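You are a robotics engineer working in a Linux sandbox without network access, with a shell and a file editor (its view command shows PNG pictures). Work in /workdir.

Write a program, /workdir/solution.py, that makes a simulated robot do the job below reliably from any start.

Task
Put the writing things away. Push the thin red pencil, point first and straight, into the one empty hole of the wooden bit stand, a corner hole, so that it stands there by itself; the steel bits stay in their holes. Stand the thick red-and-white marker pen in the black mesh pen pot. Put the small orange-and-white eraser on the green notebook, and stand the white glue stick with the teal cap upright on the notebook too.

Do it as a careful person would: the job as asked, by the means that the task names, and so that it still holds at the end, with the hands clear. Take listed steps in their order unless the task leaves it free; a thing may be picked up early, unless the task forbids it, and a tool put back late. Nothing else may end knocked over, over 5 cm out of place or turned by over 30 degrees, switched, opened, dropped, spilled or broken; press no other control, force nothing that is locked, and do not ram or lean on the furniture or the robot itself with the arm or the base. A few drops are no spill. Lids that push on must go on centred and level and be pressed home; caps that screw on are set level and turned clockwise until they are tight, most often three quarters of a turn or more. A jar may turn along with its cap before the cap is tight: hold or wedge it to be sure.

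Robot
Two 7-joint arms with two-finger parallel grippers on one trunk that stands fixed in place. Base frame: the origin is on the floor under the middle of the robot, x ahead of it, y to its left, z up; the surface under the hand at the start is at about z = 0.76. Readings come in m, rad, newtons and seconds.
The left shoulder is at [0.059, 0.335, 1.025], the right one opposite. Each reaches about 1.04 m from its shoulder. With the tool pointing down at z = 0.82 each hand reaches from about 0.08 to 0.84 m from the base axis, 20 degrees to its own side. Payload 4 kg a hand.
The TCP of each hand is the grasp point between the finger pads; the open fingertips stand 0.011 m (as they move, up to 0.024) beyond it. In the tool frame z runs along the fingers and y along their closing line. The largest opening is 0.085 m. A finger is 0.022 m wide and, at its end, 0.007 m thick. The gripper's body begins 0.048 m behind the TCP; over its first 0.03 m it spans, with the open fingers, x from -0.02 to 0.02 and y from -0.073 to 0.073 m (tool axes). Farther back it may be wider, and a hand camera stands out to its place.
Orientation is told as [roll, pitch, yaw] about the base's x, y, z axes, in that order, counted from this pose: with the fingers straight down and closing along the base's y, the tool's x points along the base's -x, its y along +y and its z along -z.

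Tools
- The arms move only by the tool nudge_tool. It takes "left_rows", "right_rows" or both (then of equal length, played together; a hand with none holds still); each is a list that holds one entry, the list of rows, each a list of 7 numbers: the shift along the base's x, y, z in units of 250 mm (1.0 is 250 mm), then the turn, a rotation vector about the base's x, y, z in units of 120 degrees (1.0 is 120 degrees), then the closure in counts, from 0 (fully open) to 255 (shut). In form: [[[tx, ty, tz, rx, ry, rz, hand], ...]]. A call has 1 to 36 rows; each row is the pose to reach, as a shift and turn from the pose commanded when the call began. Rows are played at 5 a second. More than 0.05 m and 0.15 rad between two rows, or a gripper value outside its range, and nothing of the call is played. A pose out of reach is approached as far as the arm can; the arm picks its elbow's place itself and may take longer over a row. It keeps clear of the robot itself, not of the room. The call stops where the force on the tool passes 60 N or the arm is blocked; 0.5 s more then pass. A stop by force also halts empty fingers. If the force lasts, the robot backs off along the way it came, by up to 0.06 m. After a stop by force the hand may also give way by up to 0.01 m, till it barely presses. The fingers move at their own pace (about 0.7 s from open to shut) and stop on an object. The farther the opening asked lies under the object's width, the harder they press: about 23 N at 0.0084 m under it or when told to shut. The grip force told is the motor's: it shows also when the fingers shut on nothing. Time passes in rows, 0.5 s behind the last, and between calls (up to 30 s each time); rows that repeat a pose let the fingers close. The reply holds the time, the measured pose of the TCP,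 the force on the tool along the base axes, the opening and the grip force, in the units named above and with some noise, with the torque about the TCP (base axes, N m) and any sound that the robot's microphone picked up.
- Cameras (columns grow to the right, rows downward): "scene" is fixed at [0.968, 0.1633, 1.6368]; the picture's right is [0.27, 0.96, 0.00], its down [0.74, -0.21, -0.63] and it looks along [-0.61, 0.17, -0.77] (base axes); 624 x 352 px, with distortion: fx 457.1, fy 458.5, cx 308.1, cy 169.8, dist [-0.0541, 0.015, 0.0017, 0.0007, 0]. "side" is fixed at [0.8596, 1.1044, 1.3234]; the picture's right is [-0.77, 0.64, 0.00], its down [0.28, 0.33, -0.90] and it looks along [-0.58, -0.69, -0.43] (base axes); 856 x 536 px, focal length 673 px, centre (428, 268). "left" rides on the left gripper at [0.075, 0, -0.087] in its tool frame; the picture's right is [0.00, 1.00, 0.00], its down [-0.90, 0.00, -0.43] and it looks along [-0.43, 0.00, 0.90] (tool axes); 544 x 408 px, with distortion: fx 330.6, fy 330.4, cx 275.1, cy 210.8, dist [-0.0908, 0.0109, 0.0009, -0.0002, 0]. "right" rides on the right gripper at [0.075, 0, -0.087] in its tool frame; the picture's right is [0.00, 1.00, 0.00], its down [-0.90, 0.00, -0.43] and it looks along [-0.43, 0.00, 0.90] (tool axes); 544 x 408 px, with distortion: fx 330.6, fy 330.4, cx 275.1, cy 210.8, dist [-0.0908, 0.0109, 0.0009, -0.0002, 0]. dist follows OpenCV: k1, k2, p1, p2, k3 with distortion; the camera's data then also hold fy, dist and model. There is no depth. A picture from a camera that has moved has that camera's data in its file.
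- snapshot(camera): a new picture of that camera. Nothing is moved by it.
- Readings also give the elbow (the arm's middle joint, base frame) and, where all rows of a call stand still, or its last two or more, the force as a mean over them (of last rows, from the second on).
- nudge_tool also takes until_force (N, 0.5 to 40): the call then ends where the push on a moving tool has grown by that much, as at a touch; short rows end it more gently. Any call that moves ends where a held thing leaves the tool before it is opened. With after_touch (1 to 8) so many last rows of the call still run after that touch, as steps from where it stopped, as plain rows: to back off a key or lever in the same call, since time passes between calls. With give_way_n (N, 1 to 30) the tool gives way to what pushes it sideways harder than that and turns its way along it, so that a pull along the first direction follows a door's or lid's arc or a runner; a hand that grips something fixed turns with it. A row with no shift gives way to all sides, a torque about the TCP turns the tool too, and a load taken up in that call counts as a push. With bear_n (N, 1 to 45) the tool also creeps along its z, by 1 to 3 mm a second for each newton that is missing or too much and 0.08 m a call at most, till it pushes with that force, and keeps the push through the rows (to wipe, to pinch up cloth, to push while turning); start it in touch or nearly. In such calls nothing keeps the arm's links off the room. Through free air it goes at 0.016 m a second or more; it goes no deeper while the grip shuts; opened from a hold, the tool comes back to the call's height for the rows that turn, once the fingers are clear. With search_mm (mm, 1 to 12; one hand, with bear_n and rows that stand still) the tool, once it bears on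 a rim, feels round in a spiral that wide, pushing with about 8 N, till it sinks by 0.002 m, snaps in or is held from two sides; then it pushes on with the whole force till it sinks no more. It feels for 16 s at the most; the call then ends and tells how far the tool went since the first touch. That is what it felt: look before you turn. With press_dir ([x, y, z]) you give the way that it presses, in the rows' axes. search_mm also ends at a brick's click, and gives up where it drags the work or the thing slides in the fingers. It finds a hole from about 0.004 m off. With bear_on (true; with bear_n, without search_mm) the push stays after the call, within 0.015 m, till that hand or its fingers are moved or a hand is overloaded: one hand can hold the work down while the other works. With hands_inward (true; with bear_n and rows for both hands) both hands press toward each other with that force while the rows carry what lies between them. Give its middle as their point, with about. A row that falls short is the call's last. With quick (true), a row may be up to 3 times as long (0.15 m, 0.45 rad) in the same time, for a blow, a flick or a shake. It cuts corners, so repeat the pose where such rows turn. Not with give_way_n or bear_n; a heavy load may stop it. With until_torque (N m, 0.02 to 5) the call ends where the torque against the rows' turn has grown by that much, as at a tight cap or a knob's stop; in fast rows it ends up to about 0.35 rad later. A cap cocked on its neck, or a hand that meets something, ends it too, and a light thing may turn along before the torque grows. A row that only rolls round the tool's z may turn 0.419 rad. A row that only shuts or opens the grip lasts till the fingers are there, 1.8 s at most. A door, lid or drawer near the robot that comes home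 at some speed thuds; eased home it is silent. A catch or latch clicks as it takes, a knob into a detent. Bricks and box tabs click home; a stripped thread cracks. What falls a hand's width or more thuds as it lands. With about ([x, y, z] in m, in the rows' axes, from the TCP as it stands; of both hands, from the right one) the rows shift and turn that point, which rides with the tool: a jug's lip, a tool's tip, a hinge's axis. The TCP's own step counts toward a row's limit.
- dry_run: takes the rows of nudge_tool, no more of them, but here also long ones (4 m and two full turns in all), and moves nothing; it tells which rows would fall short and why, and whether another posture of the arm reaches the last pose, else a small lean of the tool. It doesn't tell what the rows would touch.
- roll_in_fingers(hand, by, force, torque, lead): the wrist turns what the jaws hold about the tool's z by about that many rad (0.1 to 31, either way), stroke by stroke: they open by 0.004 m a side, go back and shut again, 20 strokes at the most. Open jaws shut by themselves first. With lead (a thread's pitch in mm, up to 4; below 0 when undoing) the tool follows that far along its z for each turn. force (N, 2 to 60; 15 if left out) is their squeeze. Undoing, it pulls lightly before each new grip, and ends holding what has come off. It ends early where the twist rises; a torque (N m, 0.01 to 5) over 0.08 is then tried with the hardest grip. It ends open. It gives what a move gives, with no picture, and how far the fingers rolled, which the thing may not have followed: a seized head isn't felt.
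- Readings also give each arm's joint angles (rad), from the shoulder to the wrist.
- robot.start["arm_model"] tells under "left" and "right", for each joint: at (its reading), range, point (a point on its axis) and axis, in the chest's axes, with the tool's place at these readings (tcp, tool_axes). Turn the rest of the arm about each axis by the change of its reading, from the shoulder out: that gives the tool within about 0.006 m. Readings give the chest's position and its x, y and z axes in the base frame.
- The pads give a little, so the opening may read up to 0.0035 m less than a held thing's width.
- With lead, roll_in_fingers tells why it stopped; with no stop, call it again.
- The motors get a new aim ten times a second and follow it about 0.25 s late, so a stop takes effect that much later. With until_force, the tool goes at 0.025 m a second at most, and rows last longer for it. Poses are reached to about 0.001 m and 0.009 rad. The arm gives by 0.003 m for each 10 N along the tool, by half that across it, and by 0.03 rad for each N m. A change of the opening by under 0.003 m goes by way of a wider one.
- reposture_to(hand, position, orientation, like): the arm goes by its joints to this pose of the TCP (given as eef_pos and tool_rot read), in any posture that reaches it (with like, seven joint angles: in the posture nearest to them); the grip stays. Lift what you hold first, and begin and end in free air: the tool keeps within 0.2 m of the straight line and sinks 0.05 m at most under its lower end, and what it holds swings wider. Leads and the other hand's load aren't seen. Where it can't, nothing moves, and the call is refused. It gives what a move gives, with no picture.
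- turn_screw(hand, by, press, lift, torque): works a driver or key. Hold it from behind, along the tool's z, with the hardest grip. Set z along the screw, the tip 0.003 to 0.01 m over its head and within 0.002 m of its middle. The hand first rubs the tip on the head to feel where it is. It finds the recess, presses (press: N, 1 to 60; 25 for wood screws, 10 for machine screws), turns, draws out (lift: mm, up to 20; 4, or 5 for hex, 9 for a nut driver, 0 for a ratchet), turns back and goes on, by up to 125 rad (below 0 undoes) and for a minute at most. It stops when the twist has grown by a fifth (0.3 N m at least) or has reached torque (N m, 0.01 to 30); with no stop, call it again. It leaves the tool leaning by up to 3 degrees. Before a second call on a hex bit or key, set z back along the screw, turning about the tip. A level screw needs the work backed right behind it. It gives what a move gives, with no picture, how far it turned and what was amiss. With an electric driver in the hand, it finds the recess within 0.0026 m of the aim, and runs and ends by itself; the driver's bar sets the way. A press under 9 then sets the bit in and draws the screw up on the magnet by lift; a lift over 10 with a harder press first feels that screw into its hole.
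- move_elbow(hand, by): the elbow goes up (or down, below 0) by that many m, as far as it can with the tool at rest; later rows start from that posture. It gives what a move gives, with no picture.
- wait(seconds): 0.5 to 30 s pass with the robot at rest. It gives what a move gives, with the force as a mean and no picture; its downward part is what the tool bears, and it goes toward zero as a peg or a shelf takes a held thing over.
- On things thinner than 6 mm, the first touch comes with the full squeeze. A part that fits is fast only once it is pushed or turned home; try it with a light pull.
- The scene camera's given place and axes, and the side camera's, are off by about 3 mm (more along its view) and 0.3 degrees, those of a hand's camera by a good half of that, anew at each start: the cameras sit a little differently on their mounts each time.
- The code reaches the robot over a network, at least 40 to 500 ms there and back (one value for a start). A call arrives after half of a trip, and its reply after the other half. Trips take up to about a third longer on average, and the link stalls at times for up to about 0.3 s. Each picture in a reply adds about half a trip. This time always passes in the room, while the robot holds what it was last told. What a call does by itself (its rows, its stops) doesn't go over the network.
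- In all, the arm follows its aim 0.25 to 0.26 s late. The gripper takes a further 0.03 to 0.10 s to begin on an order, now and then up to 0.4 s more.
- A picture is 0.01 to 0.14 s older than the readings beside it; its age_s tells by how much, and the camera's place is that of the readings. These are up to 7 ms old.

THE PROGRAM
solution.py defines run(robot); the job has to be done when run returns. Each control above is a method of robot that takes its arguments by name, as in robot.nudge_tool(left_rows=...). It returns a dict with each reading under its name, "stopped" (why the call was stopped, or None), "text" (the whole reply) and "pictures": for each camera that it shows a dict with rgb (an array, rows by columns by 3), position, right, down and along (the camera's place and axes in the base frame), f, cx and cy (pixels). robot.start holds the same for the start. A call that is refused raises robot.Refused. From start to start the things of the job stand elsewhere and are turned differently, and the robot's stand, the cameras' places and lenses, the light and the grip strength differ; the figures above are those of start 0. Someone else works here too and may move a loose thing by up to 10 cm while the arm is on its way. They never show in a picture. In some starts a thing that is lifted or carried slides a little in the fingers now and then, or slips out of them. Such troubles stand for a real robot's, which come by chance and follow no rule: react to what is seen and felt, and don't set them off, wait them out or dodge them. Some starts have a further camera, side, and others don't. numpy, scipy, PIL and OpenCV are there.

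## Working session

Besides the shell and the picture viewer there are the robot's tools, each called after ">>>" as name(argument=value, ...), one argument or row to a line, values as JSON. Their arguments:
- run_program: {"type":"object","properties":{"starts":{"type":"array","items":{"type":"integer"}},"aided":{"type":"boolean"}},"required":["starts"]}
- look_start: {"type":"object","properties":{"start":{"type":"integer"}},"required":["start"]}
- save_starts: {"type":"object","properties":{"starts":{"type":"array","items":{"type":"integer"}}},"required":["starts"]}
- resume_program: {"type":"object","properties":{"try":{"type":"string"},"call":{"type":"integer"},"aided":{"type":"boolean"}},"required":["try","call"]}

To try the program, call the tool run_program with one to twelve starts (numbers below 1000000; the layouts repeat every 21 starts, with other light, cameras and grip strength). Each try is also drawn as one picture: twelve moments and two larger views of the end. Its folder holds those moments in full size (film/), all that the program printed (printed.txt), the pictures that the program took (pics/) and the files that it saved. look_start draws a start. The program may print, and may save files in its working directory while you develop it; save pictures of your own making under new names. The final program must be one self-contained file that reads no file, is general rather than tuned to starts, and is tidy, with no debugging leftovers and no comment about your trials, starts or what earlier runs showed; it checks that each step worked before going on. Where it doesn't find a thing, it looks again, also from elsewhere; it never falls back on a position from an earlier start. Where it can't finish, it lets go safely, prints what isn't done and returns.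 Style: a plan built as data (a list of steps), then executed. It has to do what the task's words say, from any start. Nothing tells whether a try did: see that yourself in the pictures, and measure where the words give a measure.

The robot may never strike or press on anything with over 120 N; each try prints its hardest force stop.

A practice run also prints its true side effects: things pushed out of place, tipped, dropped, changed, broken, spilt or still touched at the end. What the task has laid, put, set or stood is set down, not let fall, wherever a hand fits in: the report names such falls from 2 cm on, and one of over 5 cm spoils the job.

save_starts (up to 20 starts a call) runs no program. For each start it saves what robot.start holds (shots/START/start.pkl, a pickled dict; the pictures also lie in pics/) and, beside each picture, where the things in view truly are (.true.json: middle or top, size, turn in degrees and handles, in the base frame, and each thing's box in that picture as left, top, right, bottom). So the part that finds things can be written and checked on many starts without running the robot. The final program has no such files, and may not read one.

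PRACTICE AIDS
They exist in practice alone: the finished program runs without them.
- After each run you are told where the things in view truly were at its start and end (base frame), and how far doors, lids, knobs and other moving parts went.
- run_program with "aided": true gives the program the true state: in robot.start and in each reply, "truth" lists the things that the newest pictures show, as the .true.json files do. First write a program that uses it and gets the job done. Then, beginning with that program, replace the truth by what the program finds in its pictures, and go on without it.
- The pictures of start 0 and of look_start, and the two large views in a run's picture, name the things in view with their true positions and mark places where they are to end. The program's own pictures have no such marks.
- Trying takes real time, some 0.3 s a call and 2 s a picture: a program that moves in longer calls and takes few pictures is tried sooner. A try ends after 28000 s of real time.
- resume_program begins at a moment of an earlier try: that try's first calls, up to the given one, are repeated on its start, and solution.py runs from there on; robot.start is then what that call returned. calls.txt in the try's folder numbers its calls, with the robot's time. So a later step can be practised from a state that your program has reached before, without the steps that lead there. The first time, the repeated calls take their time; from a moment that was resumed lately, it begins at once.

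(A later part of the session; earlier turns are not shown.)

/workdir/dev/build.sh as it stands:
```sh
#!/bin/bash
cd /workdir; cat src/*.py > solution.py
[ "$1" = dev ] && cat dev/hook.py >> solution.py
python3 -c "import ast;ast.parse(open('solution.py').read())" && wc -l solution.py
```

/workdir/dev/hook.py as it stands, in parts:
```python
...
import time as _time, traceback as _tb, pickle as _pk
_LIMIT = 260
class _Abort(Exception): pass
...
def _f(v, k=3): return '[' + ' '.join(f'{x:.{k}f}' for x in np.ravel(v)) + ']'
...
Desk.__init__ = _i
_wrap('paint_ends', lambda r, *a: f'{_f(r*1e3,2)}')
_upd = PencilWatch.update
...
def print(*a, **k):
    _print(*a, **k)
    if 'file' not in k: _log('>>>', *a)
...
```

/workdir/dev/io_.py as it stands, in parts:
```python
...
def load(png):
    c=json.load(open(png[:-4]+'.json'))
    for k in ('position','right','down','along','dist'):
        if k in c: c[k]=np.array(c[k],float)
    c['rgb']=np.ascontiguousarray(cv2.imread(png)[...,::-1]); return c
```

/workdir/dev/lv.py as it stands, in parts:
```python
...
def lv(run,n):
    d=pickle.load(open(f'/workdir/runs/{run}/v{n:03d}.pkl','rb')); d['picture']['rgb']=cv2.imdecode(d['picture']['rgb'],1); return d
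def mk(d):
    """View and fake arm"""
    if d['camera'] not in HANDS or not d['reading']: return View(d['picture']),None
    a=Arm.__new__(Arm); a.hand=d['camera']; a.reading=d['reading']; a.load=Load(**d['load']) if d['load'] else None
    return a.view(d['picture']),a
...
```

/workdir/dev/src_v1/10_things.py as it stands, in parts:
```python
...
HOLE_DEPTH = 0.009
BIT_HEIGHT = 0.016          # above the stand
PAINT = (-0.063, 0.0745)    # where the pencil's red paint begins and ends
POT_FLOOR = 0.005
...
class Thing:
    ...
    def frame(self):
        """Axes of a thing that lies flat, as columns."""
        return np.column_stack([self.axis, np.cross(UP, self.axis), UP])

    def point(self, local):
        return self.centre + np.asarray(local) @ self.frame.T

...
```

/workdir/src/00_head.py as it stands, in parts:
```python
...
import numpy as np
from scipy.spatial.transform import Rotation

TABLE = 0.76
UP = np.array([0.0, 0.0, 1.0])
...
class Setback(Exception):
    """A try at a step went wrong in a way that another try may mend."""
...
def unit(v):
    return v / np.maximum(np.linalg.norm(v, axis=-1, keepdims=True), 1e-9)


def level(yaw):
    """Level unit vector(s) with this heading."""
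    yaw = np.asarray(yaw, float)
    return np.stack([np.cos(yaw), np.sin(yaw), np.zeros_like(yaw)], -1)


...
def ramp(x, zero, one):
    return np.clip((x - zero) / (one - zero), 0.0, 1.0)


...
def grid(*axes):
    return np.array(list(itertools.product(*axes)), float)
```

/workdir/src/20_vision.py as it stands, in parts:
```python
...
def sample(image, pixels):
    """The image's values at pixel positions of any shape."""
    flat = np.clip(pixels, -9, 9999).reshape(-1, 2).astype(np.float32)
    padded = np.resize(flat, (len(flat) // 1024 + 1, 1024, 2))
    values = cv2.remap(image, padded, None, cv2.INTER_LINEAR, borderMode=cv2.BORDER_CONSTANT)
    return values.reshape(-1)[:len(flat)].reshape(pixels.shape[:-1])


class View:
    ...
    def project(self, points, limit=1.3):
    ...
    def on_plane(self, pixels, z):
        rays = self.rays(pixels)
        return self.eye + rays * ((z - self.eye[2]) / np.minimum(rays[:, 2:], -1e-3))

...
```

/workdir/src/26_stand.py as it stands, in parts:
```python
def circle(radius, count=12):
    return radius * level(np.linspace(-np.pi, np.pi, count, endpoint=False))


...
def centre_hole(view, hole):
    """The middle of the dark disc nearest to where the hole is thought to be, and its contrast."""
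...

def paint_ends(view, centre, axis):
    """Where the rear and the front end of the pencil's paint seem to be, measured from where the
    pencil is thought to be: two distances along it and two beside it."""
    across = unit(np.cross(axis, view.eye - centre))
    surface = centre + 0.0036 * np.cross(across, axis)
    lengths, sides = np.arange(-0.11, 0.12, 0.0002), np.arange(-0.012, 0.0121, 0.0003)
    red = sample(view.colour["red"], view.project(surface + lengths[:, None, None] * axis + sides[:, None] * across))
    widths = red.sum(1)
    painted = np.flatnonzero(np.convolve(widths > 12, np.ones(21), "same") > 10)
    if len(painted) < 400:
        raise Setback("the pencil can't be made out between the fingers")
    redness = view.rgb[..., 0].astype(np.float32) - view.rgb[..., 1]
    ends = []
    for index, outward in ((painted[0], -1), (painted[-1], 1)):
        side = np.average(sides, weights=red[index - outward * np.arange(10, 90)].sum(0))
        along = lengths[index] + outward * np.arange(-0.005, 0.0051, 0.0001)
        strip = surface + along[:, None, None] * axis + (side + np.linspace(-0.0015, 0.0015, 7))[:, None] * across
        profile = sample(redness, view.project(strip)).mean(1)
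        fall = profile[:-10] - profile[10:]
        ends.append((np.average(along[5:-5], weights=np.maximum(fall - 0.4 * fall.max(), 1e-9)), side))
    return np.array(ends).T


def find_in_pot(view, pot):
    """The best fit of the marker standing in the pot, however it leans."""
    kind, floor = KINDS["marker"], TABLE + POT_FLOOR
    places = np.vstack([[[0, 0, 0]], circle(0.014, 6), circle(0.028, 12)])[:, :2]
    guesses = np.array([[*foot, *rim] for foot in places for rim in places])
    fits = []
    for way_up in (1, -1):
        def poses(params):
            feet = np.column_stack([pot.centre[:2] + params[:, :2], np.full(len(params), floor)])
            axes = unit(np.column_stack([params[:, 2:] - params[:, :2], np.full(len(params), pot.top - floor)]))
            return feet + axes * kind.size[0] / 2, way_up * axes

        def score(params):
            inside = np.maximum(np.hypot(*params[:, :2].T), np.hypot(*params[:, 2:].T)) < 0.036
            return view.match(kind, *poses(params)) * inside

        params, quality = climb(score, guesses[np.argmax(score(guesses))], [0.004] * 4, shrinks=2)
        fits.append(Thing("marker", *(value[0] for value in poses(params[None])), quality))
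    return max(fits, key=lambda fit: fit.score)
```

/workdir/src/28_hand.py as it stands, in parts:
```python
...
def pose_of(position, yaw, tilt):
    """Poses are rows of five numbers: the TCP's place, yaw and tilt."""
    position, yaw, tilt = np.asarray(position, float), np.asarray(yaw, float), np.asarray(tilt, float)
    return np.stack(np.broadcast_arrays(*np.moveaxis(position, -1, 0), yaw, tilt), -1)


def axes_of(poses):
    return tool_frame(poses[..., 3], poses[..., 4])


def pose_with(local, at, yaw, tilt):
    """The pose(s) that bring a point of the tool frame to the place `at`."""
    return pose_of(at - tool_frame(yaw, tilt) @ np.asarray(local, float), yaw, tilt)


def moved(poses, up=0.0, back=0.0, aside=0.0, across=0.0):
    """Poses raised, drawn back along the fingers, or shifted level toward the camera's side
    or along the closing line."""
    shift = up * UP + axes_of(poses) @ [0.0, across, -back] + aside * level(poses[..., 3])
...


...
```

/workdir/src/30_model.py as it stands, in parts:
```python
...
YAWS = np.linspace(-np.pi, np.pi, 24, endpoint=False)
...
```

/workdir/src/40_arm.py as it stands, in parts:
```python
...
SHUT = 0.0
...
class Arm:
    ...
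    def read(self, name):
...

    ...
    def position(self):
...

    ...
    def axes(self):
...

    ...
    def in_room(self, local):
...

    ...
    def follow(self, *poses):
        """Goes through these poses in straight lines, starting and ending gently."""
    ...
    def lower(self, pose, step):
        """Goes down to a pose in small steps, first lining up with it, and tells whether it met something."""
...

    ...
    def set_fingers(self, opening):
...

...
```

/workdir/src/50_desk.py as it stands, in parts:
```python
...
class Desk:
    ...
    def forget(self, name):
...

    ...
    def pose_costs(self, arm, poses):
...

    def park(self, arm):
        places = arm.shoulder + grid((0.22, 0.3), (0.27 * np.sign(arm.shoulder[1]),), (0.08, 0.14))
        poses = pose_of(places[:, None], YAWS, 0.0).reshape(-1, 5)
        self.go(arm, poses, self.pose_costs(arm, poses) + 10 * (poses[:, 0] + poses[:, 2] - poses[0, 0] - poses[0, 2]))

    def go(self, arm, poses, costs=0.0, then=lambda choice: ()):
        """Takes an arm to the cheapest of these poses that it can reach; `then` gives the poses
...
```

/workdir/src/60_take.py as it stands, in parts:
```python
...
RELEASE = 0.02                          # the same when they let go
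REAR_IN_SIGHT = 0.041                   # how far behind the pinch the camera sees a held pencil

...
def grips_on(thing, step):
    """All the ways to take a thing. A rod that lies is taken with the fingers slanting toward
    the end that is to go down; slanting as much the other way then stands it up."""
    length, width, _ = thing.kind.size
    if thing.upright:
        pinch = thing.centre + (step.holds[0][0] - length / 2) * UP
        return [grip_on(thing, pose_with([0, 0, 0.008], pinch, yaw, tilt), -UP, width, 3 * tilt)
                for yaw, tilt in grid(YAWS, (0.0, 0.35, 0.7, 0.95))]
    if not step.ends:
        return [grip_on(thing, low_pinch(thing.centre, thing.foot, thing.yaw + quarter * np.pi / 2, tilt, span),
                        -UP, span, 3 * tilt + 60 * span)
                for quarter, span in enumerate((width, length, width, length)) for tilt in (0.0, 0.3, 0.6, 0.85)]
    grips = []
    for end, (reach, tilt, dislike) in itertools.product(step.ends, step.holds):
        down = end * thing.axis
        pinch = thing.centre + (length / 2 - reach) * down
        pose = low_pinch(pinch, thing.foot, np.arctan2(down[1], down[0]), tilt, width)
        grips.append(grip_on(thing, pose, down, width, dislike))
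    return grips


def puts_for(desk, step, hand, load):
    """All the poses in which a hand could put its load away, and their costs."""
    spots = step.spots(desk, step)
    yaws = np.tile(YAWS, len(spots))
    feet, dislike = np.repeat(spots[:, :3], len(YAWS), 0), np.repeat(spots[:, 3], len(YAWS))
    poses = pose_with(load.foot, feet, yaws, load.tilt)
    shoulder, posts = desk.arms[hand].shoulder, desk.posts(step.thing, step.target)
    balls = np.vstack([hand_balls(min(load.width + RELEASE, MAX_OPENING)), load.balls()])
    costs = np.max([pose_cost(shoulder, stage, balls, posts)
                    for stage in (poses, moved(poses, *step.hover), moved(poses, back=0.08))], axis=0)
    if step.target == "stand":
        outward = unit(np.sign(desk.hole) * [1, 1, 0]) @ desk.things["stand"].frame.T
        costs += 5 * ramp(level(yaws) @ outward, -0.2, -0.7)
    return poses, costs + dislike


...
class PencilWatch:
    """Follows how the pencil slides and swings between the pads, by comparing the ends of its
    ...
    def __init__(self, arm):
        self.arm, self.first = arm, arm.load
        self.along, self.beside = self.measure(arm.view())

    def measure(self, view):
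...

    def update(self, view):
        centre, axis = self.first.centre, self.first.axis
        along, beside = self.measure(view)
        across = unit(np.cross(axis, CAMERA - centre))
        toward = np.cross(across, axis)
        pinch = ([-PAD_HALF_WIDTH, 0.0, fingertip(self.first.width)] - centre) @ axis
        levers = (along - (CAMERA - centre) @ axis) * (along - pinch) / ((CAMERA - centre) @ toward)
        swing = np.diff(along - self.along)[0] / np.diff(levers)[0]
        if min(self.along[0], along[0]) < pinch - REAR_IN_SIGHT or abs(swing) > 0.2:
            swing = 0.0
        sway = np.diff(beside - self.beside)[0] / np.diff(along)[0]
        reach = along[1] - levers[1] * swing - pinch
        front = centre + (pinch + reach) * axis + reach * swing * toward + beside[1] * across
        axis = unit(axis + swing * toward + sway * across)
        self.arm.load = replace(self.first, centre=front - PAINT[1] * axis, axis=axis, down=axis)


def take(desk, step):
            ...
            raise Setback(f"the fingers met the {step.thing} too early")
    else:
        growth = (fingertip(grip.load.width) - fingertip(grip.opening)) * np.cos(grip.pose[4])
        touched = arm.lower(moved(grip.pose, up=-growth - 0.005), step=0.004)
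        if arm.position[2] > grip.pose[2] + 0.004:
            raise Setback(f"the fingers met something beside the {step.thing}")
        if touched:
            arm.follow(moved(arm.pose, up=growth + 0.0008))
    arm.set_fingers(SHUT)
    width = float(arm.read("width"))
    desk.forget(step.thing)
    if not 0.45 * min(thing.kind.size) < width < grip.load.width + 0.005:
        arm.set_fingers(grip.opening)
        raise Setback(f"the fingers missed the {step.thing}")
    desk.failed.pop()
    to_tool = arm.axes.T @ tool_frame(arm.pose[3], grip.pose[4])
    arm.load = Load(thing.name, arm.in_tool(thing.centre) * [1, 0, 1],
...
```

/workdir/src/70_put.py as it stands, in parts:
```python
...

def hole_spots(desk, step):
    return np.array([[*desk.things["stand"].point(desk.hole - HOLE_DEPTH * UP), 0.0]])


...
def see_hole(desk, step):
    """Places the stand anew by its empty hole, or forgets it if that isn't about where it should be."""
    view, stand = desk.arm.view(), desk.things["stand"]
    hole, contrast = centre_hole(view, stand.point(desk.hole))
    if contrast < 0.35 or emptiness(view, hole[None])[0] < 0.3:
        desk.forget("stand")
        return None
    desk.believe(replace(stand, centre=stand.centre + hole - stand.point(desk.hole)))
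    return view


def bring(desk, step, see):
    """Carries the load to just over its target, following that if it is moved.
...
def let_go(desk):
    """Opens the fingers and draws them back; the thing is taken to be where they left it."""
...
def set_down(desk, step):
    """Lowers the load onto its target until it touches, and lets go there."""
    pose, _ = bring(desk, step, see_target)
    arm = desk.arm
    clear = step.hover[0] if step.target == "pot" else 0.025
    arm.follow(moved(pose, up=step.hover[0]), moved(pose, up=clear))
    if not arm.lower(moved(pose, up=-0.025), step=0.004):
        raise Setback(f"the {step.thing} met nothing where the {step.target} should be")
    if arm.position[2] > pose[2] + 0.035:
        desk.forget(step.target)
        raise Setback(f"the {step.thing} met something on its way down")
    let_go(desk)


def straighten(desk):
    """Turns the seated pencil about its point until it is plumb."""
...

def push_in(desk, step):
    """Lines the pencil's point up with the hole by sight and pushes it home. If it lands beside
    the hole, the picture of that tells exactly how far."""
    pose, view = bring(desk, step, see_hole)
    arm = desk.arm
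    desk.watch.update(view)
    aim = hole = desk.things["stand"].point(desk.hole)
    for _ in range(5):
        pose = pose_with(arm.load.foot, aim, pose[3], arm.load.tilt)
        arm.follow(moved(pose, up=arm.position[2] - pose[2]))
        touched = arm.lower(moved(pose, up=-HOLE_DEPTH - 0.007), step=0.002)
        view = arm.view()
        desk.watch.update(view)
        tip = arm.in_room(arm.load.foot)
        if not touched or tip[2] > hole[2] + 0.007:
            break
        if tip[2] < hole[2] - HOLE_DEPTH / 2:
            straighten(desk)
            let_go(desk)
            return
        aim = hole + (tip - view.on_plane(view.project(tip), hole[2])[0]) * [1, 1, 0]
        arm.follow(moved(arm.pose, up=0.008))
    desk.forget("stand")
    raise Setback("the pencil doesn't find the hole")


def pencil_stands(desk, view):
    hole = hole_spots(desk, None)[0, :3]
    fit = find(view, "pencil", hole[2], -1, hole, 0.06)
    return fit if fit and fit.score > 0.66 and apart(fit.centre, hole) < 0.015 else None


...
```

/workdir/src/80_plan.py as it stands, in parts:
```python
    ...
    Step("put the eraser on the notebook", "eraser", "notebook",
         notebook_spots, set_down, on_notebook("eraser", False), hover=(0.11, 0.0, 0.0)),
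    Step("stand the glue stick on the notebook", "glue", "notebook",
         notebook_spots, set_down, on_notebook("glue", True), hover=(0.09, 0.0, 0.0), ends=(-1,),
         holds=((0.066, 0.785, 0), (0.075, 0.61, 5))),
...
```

View /workdir/view/s.png

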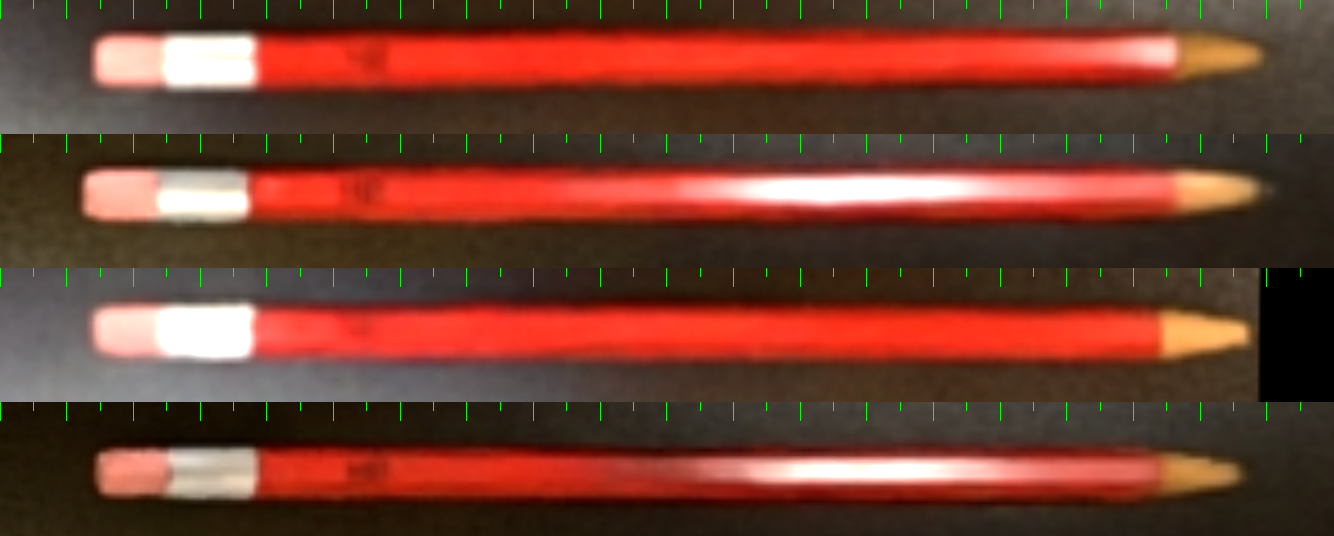

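```bash
cd /workdir; grep -v best_route runs/015_start14/log.txt | grep -A50 -m1 "^#116 snap" | cut -c1-130; grep -v best_route runs/015_start0/log.txt | tail -42 | cut -c1-130
```

```text
#116 snap left
      TRUTH eraser [0.834 -0.004 0.887] -> [0.851 -0.009 0.779] yaw 135.0->135.0 tilt 0 z [0.773, 0.785]
    see eraser 0.95 [0.852 -0.006] err [1 3 -0] -0.9
    best_grip left [0.50 0.10 0.83 -1.83 0.95] w0.025 cost 5.7 cpu 0.5
#118 t158.7 nudge l n11 p[0.5420 0.2584 0.9242] y-105 t52 w0.0509 f[-0.1 -0.5 0.5] q[-0.7 1.3 -0.3 1.3 2.0]
#119 snap left
    see glue 0.96 [0.496 0.091] up err [1 2 0]
    best_grip left [0.50 0.10 0.83 -2.09 0.95] w0.025 cost 5.7 cpu 0.5
#121 t161.6 nudge l n7 p[0.5002 0.0964 0.8944] y-120 t54 w0.0509 f[0.2 0.9 0.0] q[-0.8 1.4 -0.3 1.2 2.0]
#122 snap left
    see glue 0.91 [0.494 0.088] up err [-1 -1 0]
    best_grip left [0.50 0.09 0.83 -2.09 0.95] w0.025 cost 5.7 cpu 0.5
#123 t165.7 nudge l n14 uf p[0.4964 0.0930 0.8300] y-120 t54 w0.0509 f[0.2 -0.7 0.8] q[-0.7 1.4 -0.2 1.1 2.1]
#124 t166.9 nudge l n1 p[0.4965 0.0930 0.8301] y-120 t54 w0.0249 f[0.0 -0.1 1.2] q[-0.7 1.4 -0.2 1.1 2.1]
#125 t168.3 nudge l n4 p[0.4969 0.0933 0.8703] y-120 t55 w0.0249 f[0.7 0.0 -0.2] q[-0.7 1.4 -0.2 1.2 2.0]
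#127 t172.1 nudge l n14 p[0.9075 -0.0482 0.9325] y-45 t55 w0.0249 f[-0.4 -0.1 0.1] q[-0.2 0.6 -0.4 0.6 0.9]
#128 snap left
      TRUTH glue [0.495 0.089 0.808] -> [0.910 -0.051 0.911] yaw 123.0->-162.0 tilt 0 z [0.862, 0.959]
    LOST notebook 0.65 shows 0.25 err [22 -41 0] 24.4
#129 snap scene
#130 snap side
    see notebook 0.95 [0.876 -0.032] err [8 -2 0] 1.7
#132 t174.3 nudge l n4 p[0.8756 -0.0659 0.9339] y-45 t54 w0.0249 f[0.8 0.2 -1.0] q[-0.3 0.8 -0.5 0.4 0.9]
#133 snap left
      TRUTH glue [0.910 -0.051 0.911] -> [0.879 -0.069 0.912] yaw -162.0->-162.0 tilt 0 z [0.864, 0.961]
    LOST notebook 0.65 shows 0.21 err [28 -14 0] -42.2
#134 snap scene
#135 snap side
    see notebook 0.97 [0.878 -0.034] err [10 -4 0] -0.0
#137 t176.5 nudge l n4 p[0.8769 -0.0686 0.9333] y-45 t54 w0.0249 f[0.0 -0.7 1.0] q[-0.3 0.8 -0.5 0.4 0.9]
#138 snap left
    LOST notebook 0.65 shows 0.10 err [26 -18 0] -41.6
#139 snap scene
#140 snap side
    see notebook 0.97 [0.878 -0.036] err [10 -6 0] -1.7
#142 t178.7 nudge l n4 p[0.8735 -0.0703 0.9318] y-45 t55 w0.0249 f[0.7 0.1 -1.0] q[-0.3 0.8 -0.5 0.4 0.9]
#143 snap left
      TRUTH glue [0.879 -0.071 0.911] -> [0.877 -0.073 0.910] yaw -162.0->-162.0 tilt 0 z [0.862, 0.959]
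    LOST notebook 0.65 shows 0.25 err [24 -21 0] -39.9
#144 snap scene
#145 snap side
    see notebook 0.97 [0.877 -0.035] err [9 -5 0] -0.4
#147 t181.0 nudge l n4 p[0.8751 -0.0705 0.9333] y-45 t54 w0.0249 f[-0.2 0.1 -0.4] q[-0.3 0.8 -0.5 0.5 0.9]
#148 snap left
    LOST notebook 0.64 shows 0.14 err [5 -19 0] 77.6
#149 snap scene
#150 snap side
    see notebook 0.97 [0.877 -0.035] err [9 -5 0] -0.4
#152 t183.2 nudge l n4 p[0.8758 -0.0696 0.9339] y-45 t54 w0.0249 f[-0.1 -0.4 0.1] q[-0.3 0.8 -0.5 0.4 0.9]
#153 snap left
    LOST notebook 0.65 shows 0.08 err [25 -19 0] -41.6
#300 t216.2 nudge l n21 p[0.3286 0.7349 0.9100] y-91 t25 w0.0439 f[0.1 0.4 -0.4] q[1.6 1.2 0.9 1.9 2.0]
#301 snap left
    see marker 0.99 [0.331 0.641] err [3 -2 0] -0.1
    see eraser 0.97 [0.331 0.766] err [1 1 0] 2.4
    best_grip left [0.33 0.70 0.79 -1.54 0.79] w0.018 cost 4.0 cpu 0.0
#303 t218.6 nudge l n6 p[0.3298 0.7006 0.8153] y-88 t45 w0.0439 f[-0.2 0.4 0.1] q[1.6 1.0 0.8 1.9 2.0]
#304 snap left
    see marker 1.00 [0.331 0.643] err [3 -0 0] -0.3
    best_grip left [0.33 0.70 0.79 -1.54 0.79] w0.018 cost 4.1 cpu 0.0
#305 t221.8 nudge l n11 uf p[0.3281 0.7033 0.7830] y-88 t45 w0.0439 f[0.0 -0.6 1.1] q[1.7 1.0 0.9 1.9 2.0] STOP stopped in row 11 
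#306 t223.2 nudge l n4 p[0.3283 0.7033 0.7851] y-88 t45 w0.0439 f[-0.7 -0.1 -0.2] q[1.7 1.0 0.9 1.9 2.0]
#307 t224.3 nudge l n1 p[0.3283 0.7033 0.7851] y-88 t45 w0.0169 f[0.3 0.5 0.4] q[1.7 1.0 0.9 1.9 2.0]
#308 t225.7 nudge l n4 p[0.3289 0.7031 0.8255] y-88 t45 w0.0169 f[-0.1 0.2 -0.7] q[1.6 1.0 0.8 1.9 2.0]
#309 dry 'left hand would fall short: row 25, 26, 27, 28, 29, 30, 31, 32, 33, 34, 35, 36 (row 25: joint 1, 6 at its end (1 is at t
#311 t229.8 nudge l n14 p[0.3998 0.4912 0.9727] y-0 t2 w0.0169 f[-0.7 0.8 -0.4] q[1.8 1.9 0.5 1.1 -0.1]
#312 t233.1 nudge l n14 p[0.4171 0.3522 1.0124] y75 t-45 w0.0169 f[-0.1 0.4 -0.9] q[2.2 1.6 -0.2 1.5 -1.0]
#313 snap left
      TRUTH marker [0.328 0.643 0.769] -> [0.415 0.336 0.952] yaw -88.0->-27.0 tilt 90 z [0.884, 1.019]
    see pot 0.36 [0.388 0.246] up err [-2 3 0]
#314 t234.9 nudge l n5 p[0.3921 0.2604 1.0130] y75 t-45 w0.0169 f[-0.3 -0.7 -0.6] q[2.2 1.8 -0.3 1.3 -1.1]
#315 t241.9 nudge l n36 uf p[0.3914 0.2613 0.8922] y75 t-45 w0.0169 f[0.6 1.2 0.7] q[2.3 2.0 -0.2 1.0 -1.0] STOP stopped in row 32
    see marker 1.00 [0.387 0.246] up err [-28 -90 -120]
#316 t242.9 nudge l n1 p[0.3927 0.2618 0.8921] y75 t-45 w0.0368 f[-0.3 -0.8 -0.2] q[2.3 2.0 -0.2 1.0 -1.0]
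#317 t244.5 nudge l n5 p[0.4082 0.3168 0.9778] y75 t-45 w0.0368 f[0.3 0.7 -0.4] q[2.2 1.8 -0.2 1.3 -1.0]
#318 snap left
      TRUTH marker [0.415 0.336 0.952] -> [0.390 0.245 0.831] yaw -27.0->-110.0 tilt 90 z [0.764, 0.899]
    find_in_pot 0.78 [0.02 -0.00 -1.00] err [-1 3 1] cpu 0.0
    see marker 0.78 [0.388 0.246] up err [-2 1 1]
    best_grip left [0.33 0.77 0.78 2.10 0.00] w0.022 cost 3.9 cpu 0.3
#320 t248.3 nudge l n13 p[0.3414 0.7442 0.9303] y120 t-0 w0.0477 f[-0.9 0.9 0.0] q[2.6 1.5 0.3 1.1 -1.3]
#321 snap left
    see eraser 0.97 [0.328 0.764] err [-2 -1 0] 0.7
    best_grip left [0.33 0.76 0.78 2.07 0.00] w0.022 cost 3.9 cpu 0.3
#323 t250.8 nudge l n6 p[0.3294 0.7652 0.8083] y119 t0 w0.0477 f[0.2 -0.1 0.2] q[2.6 1.6 0.5 0.9 -1.4]
#324 snap left
    see eraser 0.92 [0.331 0.764] err [1 -1 0] 0.5
    best_grip left [0.33 0.76 0.78 2.07 0.00] w0.022 cost 3.9 cpu 0.3
#325 t253.9 nudge l n9 uf p[0.3308 0.7635 0.7814] y118 t0 w0.048 f[-0.4 -0.5 1.3] q[2.7 1.6 0.5 0.8 -1.4] STOP stopped in row 9 (l
#326 t255.3 nudge l n4 p[0.3302 0.7637 0.7849] y118 t0 w0.0478 f[-0.3 -0.7 0.7] q[2.7 1.6 0.5 0.8 -1.4]
#327 t256.4 nudge l n1 p[0.3294 0.7633 0.7848] y118 t-0 w0.022 f[0.2 0.3 -0.2] q[2.7 1.6 0.5 0.8 -1.4]
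#328 t257.8 nudge l n4 p[0.3309 0.7629 0.8248] y118 t-0 w0.022 f[-0.1 0.0 0.4] q[2.6 1.6 0.5 0.9 -1.4]
>>> ABORT
```

```bash
cd /workdir; python3 - <<'EOF'
def sub(path, old, new, count=1):
    s=open(path).read(); assert old in s, (path, old[:60]); open(path,'w').write(s.replace(old,new,count))
s=open('src/26_stand.py').read()
a=s.index('def paint_ends'); b=s.index('def find_in_pot')
s=s[:a]+'''def edge(positions, profile):
    """Where a profile falls most steeply."""
    fall = profile[:-8] - profile[8:]
    return np.average(positions[4:-4], weights=np.maximum(fall - 0.4 * fall.max(), 1e-9))


def paint_ends(view, centre, axis):
    """Where the rear and the front end of the pencil's paint seem to be, measured from where the
    pencil is thought to be: two distances along it and two beside it."""
    across = unit(np.cross(axis, view.eye - centre))
    redness = view.rgb.astype(np.float32) @ np.array([1, -2, 1], np.float32)

    def strip(lengths, sides, toward=0.0):
        points = lengths[..., None] * axis + sides[..., None] * across + toward * np.cross(across, axis)
        return sample(redness, view.project(centre + points))

    sides, stations = np.arange(-0.012, 0.0121, 0.0001), np.linspace(-0.04, 0.05, 10)
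    middles = []
    for station in stations:
        profile = strip(station + np.linspace(-0.005, 0.005, 15)[:, None], sides).mean(0)
        middle = sides[np.argmax(np.convolve(profile, np.ones(75), "same"))]
        flanks = [middle + outward * np.arange(0.0017, 0.006, 0.0001) for outward in (-1, 1)]
        middles.append(np.mean([edge(flank, np.interp(flank, sides, profile)) for flank in flanks]))
    slope, offset = theilslopes(middles, stations, method="joint")[:2]

    def along(lengths):
        return strip(lengths[:, None], offset + slope * lengths[:, None] + np.linspace(-0.0015, 0.0015, 7), 0.0036).mean(1)

    lengths = np.arange(-0.11, 0.12, 0.0005)
    falls = np.convolve(along(lengths), np.repeat([-1, 1], 10), "same") / 10
    front = lengths[np.argmax(falls * (lengths > 0.03))]
    rear = lengths[np.argmin(falls * (lengths > front - 0.146) * (lengths < front - 0.08))]
    if falls.max() < 12:
        raise Setback("the pencil can't be made out between the fingers")
    windows = [end + outward * np.arange(-0.004, 0.0041, 0.0001) for end, outward in ((rear, -1), (front, 1))]
    ends = np.array([edge(window, along(window)) for window in windows])
    return ends, offset + slope * ends


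'''+s[b:]
open('src/26_stand.py','w').write(s)
sub('src/00_head.py','import Rotation\n','import Rotation\nfrom scipy.stats import theilslopes\n')
sub('src/10_things.py','PAINT = (-0.063, 0.0745)    # where the pencil\'s red paint begins and ends','PAINT_END = 0.0714          # from the pencil\'s middle toward its point')
p='src/60_take.py'
sub(p,'PAINT[1]','PAINT_END')
sub(p,'self.along, self.beside = self.measure(arm.view())','self.along = self.measure(arm.view())[0]')
sub(p,'sway = np.diff(beside - self.beside)[0]','sway = np.diff(beside)[0]')
s=open(p).read()
a=s.index('    if thing.upright:\n        if arm.lower(grip.pose'); b=s.index('    arm.set_fingers(SHUT)')
s=s[:a]+'''    if grip.load.width < THIN:
        arm.lower(moved(grip.pose, up=-0.006), step=0.003)
    else:
        arm.lower(moved(grip.pose, up=0.001), step=0.005)
    if arm.position[2] > grip.pose[2] + 0.004:
        raise Setback(f"the fingers met something on their way down to the {step.thing}")
'''+s[b:]
s=s.replace('''REAR_IN_SIGHT''','''THIN = 0.01                             # thinner things are pinched with the fingertips on the table
REAR_IN_SIGHT''',1)
open(p,'w').write(s)

p='src/70_put.py'
s=open(p).read()
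a=s.index('def push_in'); b=s.index('def pencil_stands')
s=s[:a]+'''def probe(desk, aim, yaw, depth):
    """Lowers the pencil over a point until it meets something. Gives where its point then
    seems to be, and the picture."""
    arm = desk.arm
    pose = pose_with(arm.load.foot, aim, yaw, arm.load.tilt)
    height = max(arm.position[2] - pose[2], 0.005)
    arm.follow(moved(arm.pose, up=pose[2] + height - arm.position[2]), moved(pose, up=height))
    touched = arm.lower(moved(pose, up=-depth), step=0.002 if height < 0.01 else 0.003)
    view = arm.view()
    desk.watch.update(view)
    tip = arm.in_room(arm.load.foot)
    if not touched or tip[2] > aim[2] + 0.009:
        desk.forget("stand")
        raise Setback("the pencil doesn't meet the stand where it should")
    return tip, view


def push_in(desk, step):
    """Rests the pencil's point on the wood beside the hole, where one picture shows exactly how
    far apart the two are, then pushes it home and sets it plumb."""
    pose, view = bring(desk, step, see_hole)
    desk.watch.update(view)
    stand, sideways = desk.things["stand"], axes_of(pose)[:, 1]
    hole = stand.point(desk.hole)
    tip, view = probe(desk, hole + np.copysign(0.0105, sideways @ outward(desk)) * sideways, pose[3], 0.012)
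    seen, contrast = centre_hole(view, hole)
    aim = tip + seen - view.on_plane(view.project(tip), hole[2])[0]
    for offset in np.vstack([[0, 0, 0], circle(0.002, 5)]) if contrast > HOLE_CONTRAST else ():
        tip, _ = probe(desk, aim + offset, pose[3], HOLE_DEPTH + 0.005)
        if tip[2] < aim[2] - 0.7 * HOLE_DEPTH:
            straighten(desk)
            let_go(desk)
            return
    desk.forget("stand")
    raise Setback("the pencil doesn't find the hole")


'''+s[b:]
s=s.replace("if contrast < 0.35 or","if contrast < HOLE_CONTRAST or")
s=s.replace("PLUMB = ","HOLE_CONTRAST = 0.35\nPLUMB = ")
s=s.replace('''def hole_spots''','''def outward(desk):
    """The level direction from the empty hole to its corner of the stand."""
    return desk.things["stand"].frame @ unit(np.sign(desk.hole) * [1, 1, 0])


def hole_spots''')
s=s.replace('''    clear = step.hover[0] if step.target == "pot" else 0.025
    arm.follow(moved(pose, up=step.hover[0]), moved(pose, up=clear))
''','''    desk.go(arm, moved(pose, up=step.hover[0]))
''')
open(p,'w').write(s)
sub('src/60_take.py','''        outward = unit(np.sign(desk.hole) * [1, 1, 0]) @ desk.things["stand"].frame.T
        costs += 5 * ramp(level(yaws) @ outward, -0.2, -0.7)''','''        costs += 5 * ramp(level(yaws) @ outward(desk), -0.2, -0.7)''')
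p='src/80_plan.py'
sub(p,'hover=(0.11, 0.0, 0.0)','hover=(0.03, 0.19)')
sub(p,'hover=(0.09, 0.0, 0.0)','hover=(0.03, 0.17)')
sub('src/50_desk.py','''        places = arm.shoulder + grid((0.22, 0.3), (0.27 * np.sign(arm.shoulder[1]),), (0.08, 0.14))
        poses = pose_of(places[:, None], YAWS, 0.0).reshape(-1, 5)
        self.go(arm, poses, self.pose_costs(arm, poses) + 10 * (poses[:, 0] + poses[:, 2] - poses[0, 0] - poses[0, 2]))''',
'''        poses = pose_of(arm.shoulder + [0.17, 0.45 * np.sign(arm.shoulder[1]), 0.03], YAWS, 0.0)
        self.go(arm, poses, self.pose_costs(arm, poses))''')
sub('dev/hook.py',"f'{_f(r*1e3,2)}'","f'{_f(np.array(r)*1e3,2)}'")
EOF
python3 - <<'EOF'
import sys; sys.path.insert(0,'/workdir/dev')
from lv import *
import re
for s in (0,1,3,14):
    L=open(f'/workdir/runs/015_start{s}/log.txt').read()
    first=None; k=0
    for m in re.finditer(r'#(\d+) snap \w+\n((?:  .*\n)*)',L):
        if 'paint_ends' not in m.group(2): continue
        d=lv(f'015_start{s}',int(m.group(1))); v,a=mk(d)
        if 'WATCH' not in m.group(2):
            a.view=lambda v=v:v; w=PencilWatch(a); print(s,m.group(1),'ref',np.round(np.array(w.measure(v)).ravel()*1e3,2)); continue
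        w.arm=a; r=w.measure(v); w.update(v); t=d['truth']['pencil']; l=-(a.axes@a.load.down)
        k+=1
        if k<9: print('   ',m.group(1),np.round(np.array(r).ravel()*1e3,2),'lean',np.round(np.degrees(l[:2]),2),'dir %.0f true %.0f'%(np.degrees(np.arctan2(-l[1],-l[0])),t['yaw']),'tipz err %.1f'%((a.in_room(a.load.foot)[2]-t['foot_top_z'][0])*1e3), np.round((a.in_room(a.load.centre)-t['centre'])[:2]*1e3,1))
EOF
```

```text
0 16 ref [-62.28  74.37  -2.25   0.39]
    21 [-62.13  75.33  -1.63   0.59] lean [-0.98 -0.23] dir 13 true -11 tipz err -1.5 [-1.3  0.9]
    24 [-62.11  74.36  -1.2    0.47] lean [-0.57  0.28] dir -26 true -35 tipz err -1.8 [-1.5  0.5]
    26 [-61.79  73.9   -1.31   0.23] lean [-0.92  0.93] dir -45 true -46 tipz err -2.0 [-1.5  0.5]
1 16 ref [-62.69  74.68  -1.54   1.32]
1 38 ref [-6.383e+01  7.356e+01 -6.000e-02 -2.310e+00]
    43 [-63.29  69.86  -1.34  -1.39] lean [-0.89  2.81] dir -72 true -77 tipz err -3.7 [-0.8 -1. ]
    46 [-63.29  69.83  -1.28  -1.32] lean [0.   0.05] dir -95 true 140 tipz err -4.4 [-0.7 -0.5]
    50 [-63.34  70.22  -1.36  -1.33] lean [-0.28  0.2 ] dir -35 true -33 tipz err -4.4 [-1.2 -0.4]
    54 [-63.14  70.85  -1.65  -1.18] lean [-0.08 -0.48] dir 80 true 101 tipz err -4.5 [-1.1 -0.2]
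    58 [-63.16  70.61  -1.38  -1.83] lean [-0.05  0.11] dir -66 true 139 tipz err -4.6 [-1.2  0.1]
    62 [-63.17  71.64  -1.2   -1.48] lean [ 0.14 -0.55] dir 104 true 119 tipz err -4.3 [-1.4 -0.5]
1 85 ref [-6.420e+01  7.299e+01 -1.140e+00 -7.000e-02]
    90 [-64.05  73.08  -1.92  -0.44] lean [-0.58 -0.22] dir 21 true 22 tipz err -4.0 [-1.4 -0.1]
    93 [-63.69  73.75  -1.72  -0.64] lean [-0.76  0.01] dir -1 true -6 tipz err -4.0 [-1.4 -0.4]
3 17 ref [-62.06  72.85  -2.21   2.89]
    21 [-62.4   72.28  -2.19   1.84] lean [ 0.25 -1.84] dir 98 true 101 tipz err -2.8 [-0.5 -1.7]
    24 [-62.48  72.99  -1.94   1.37] lean [ 0.15 -1.68] dir 95 true 87 tipz err -2.5 [ 0.1 -1.1]
    28 [-62.44  72.66  -1.96   0.75] lean [-0.18 -0.95] dir 79 true 83 tipz err -2.4 [ 0.3 -1.8]
    32 [-62.45  72.77  -1.93   0.47] lean [ 0.4  -0.94] dir 113 true 108 tipz err -2.6 [-0.6 -1.9]
    36 [-62.42  73.28  -1.71   0.67] lean [ 0.17 -1.09] dir 99 true 95 tipz err -2.6 [-0.4 -1. ]
    40 [-62.59  73.42  -1.87   0.52] lean [ 0.88 -0.92] dir 134 true 124 tipz err -2.4 [ 0.  -1.5]
    50 [-6.306e+01  7.251e+01 -1.570e+00 -4.000e-02] lean [ 0.38 -0.81] dir 115 true 117 tipz err -1.8 [-0.1 -1.5]
    53 [-62.58  74.1   -1.84  -0.33] lean [ 0.92 -0.75] dir 141 true 128 tipz err -2.4 [-0.5 -1.8]
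14 17 ref [-62.28  70.29  -2.02   1.57]
    21 [-61.82  70.92  -1.81   1.43] lean [ 0.29 -1.28] dir 103 true 95 tipz err 0.6 [ 0.3 -1.7]
    24 [-62.11  71.18  -2.01   1.42] lean [ 0.6  -1.47] dir 112 true 110 tipz err 0.7 [-0.3 -1.3]
    28 [-61.83  71.43  -1.89   1.35] lean [ 0.18 -1.11] dir 99 true 91 tipz err 0.6 [ 0.1 -2. ]
    30 [-62.09  70.39  -2.03   0.34] lean [ 6.36 -0.91] dir 172 true 171 tipz err 0.8 [ 0.6 -1.5]
    32 [-62.11  70.25  -2.08  -0.5 ] lean [-0.22 -1.05] dir 78 true 63 tipz err 1.0 [ 0.5 -1.9]
    34 [-62.04  71.56  -2.09  -0.45] lean [11.16 -1.08] dir 174 true 174 tipz err 1.2 [ 0.3 -1.7]
    36 [-6.210e+01  7.251e+01 -1.870e+00 -3.000e-02] lean [ 1.01 -1.63] dir 122 true 115 tipz err 1.3 [ 0.4 -2.1]
    38 [-6.230e+01  7.177e+01 -1.840e+00 -7.000e-02] lean [ 0.26 -0.63] dir 113 true 106 tipz err 1.3 [ 0.7 -1.2]
14 59 ref [-49.75  77.04  -1.48  -2.3 ]
```

```bash
cd /workdir; sed -i 's/_LIMIT = 260/_LIMIT = 190/' dev/hook.py; dev/build.sh dev
```

```text
1597 solution.py
```

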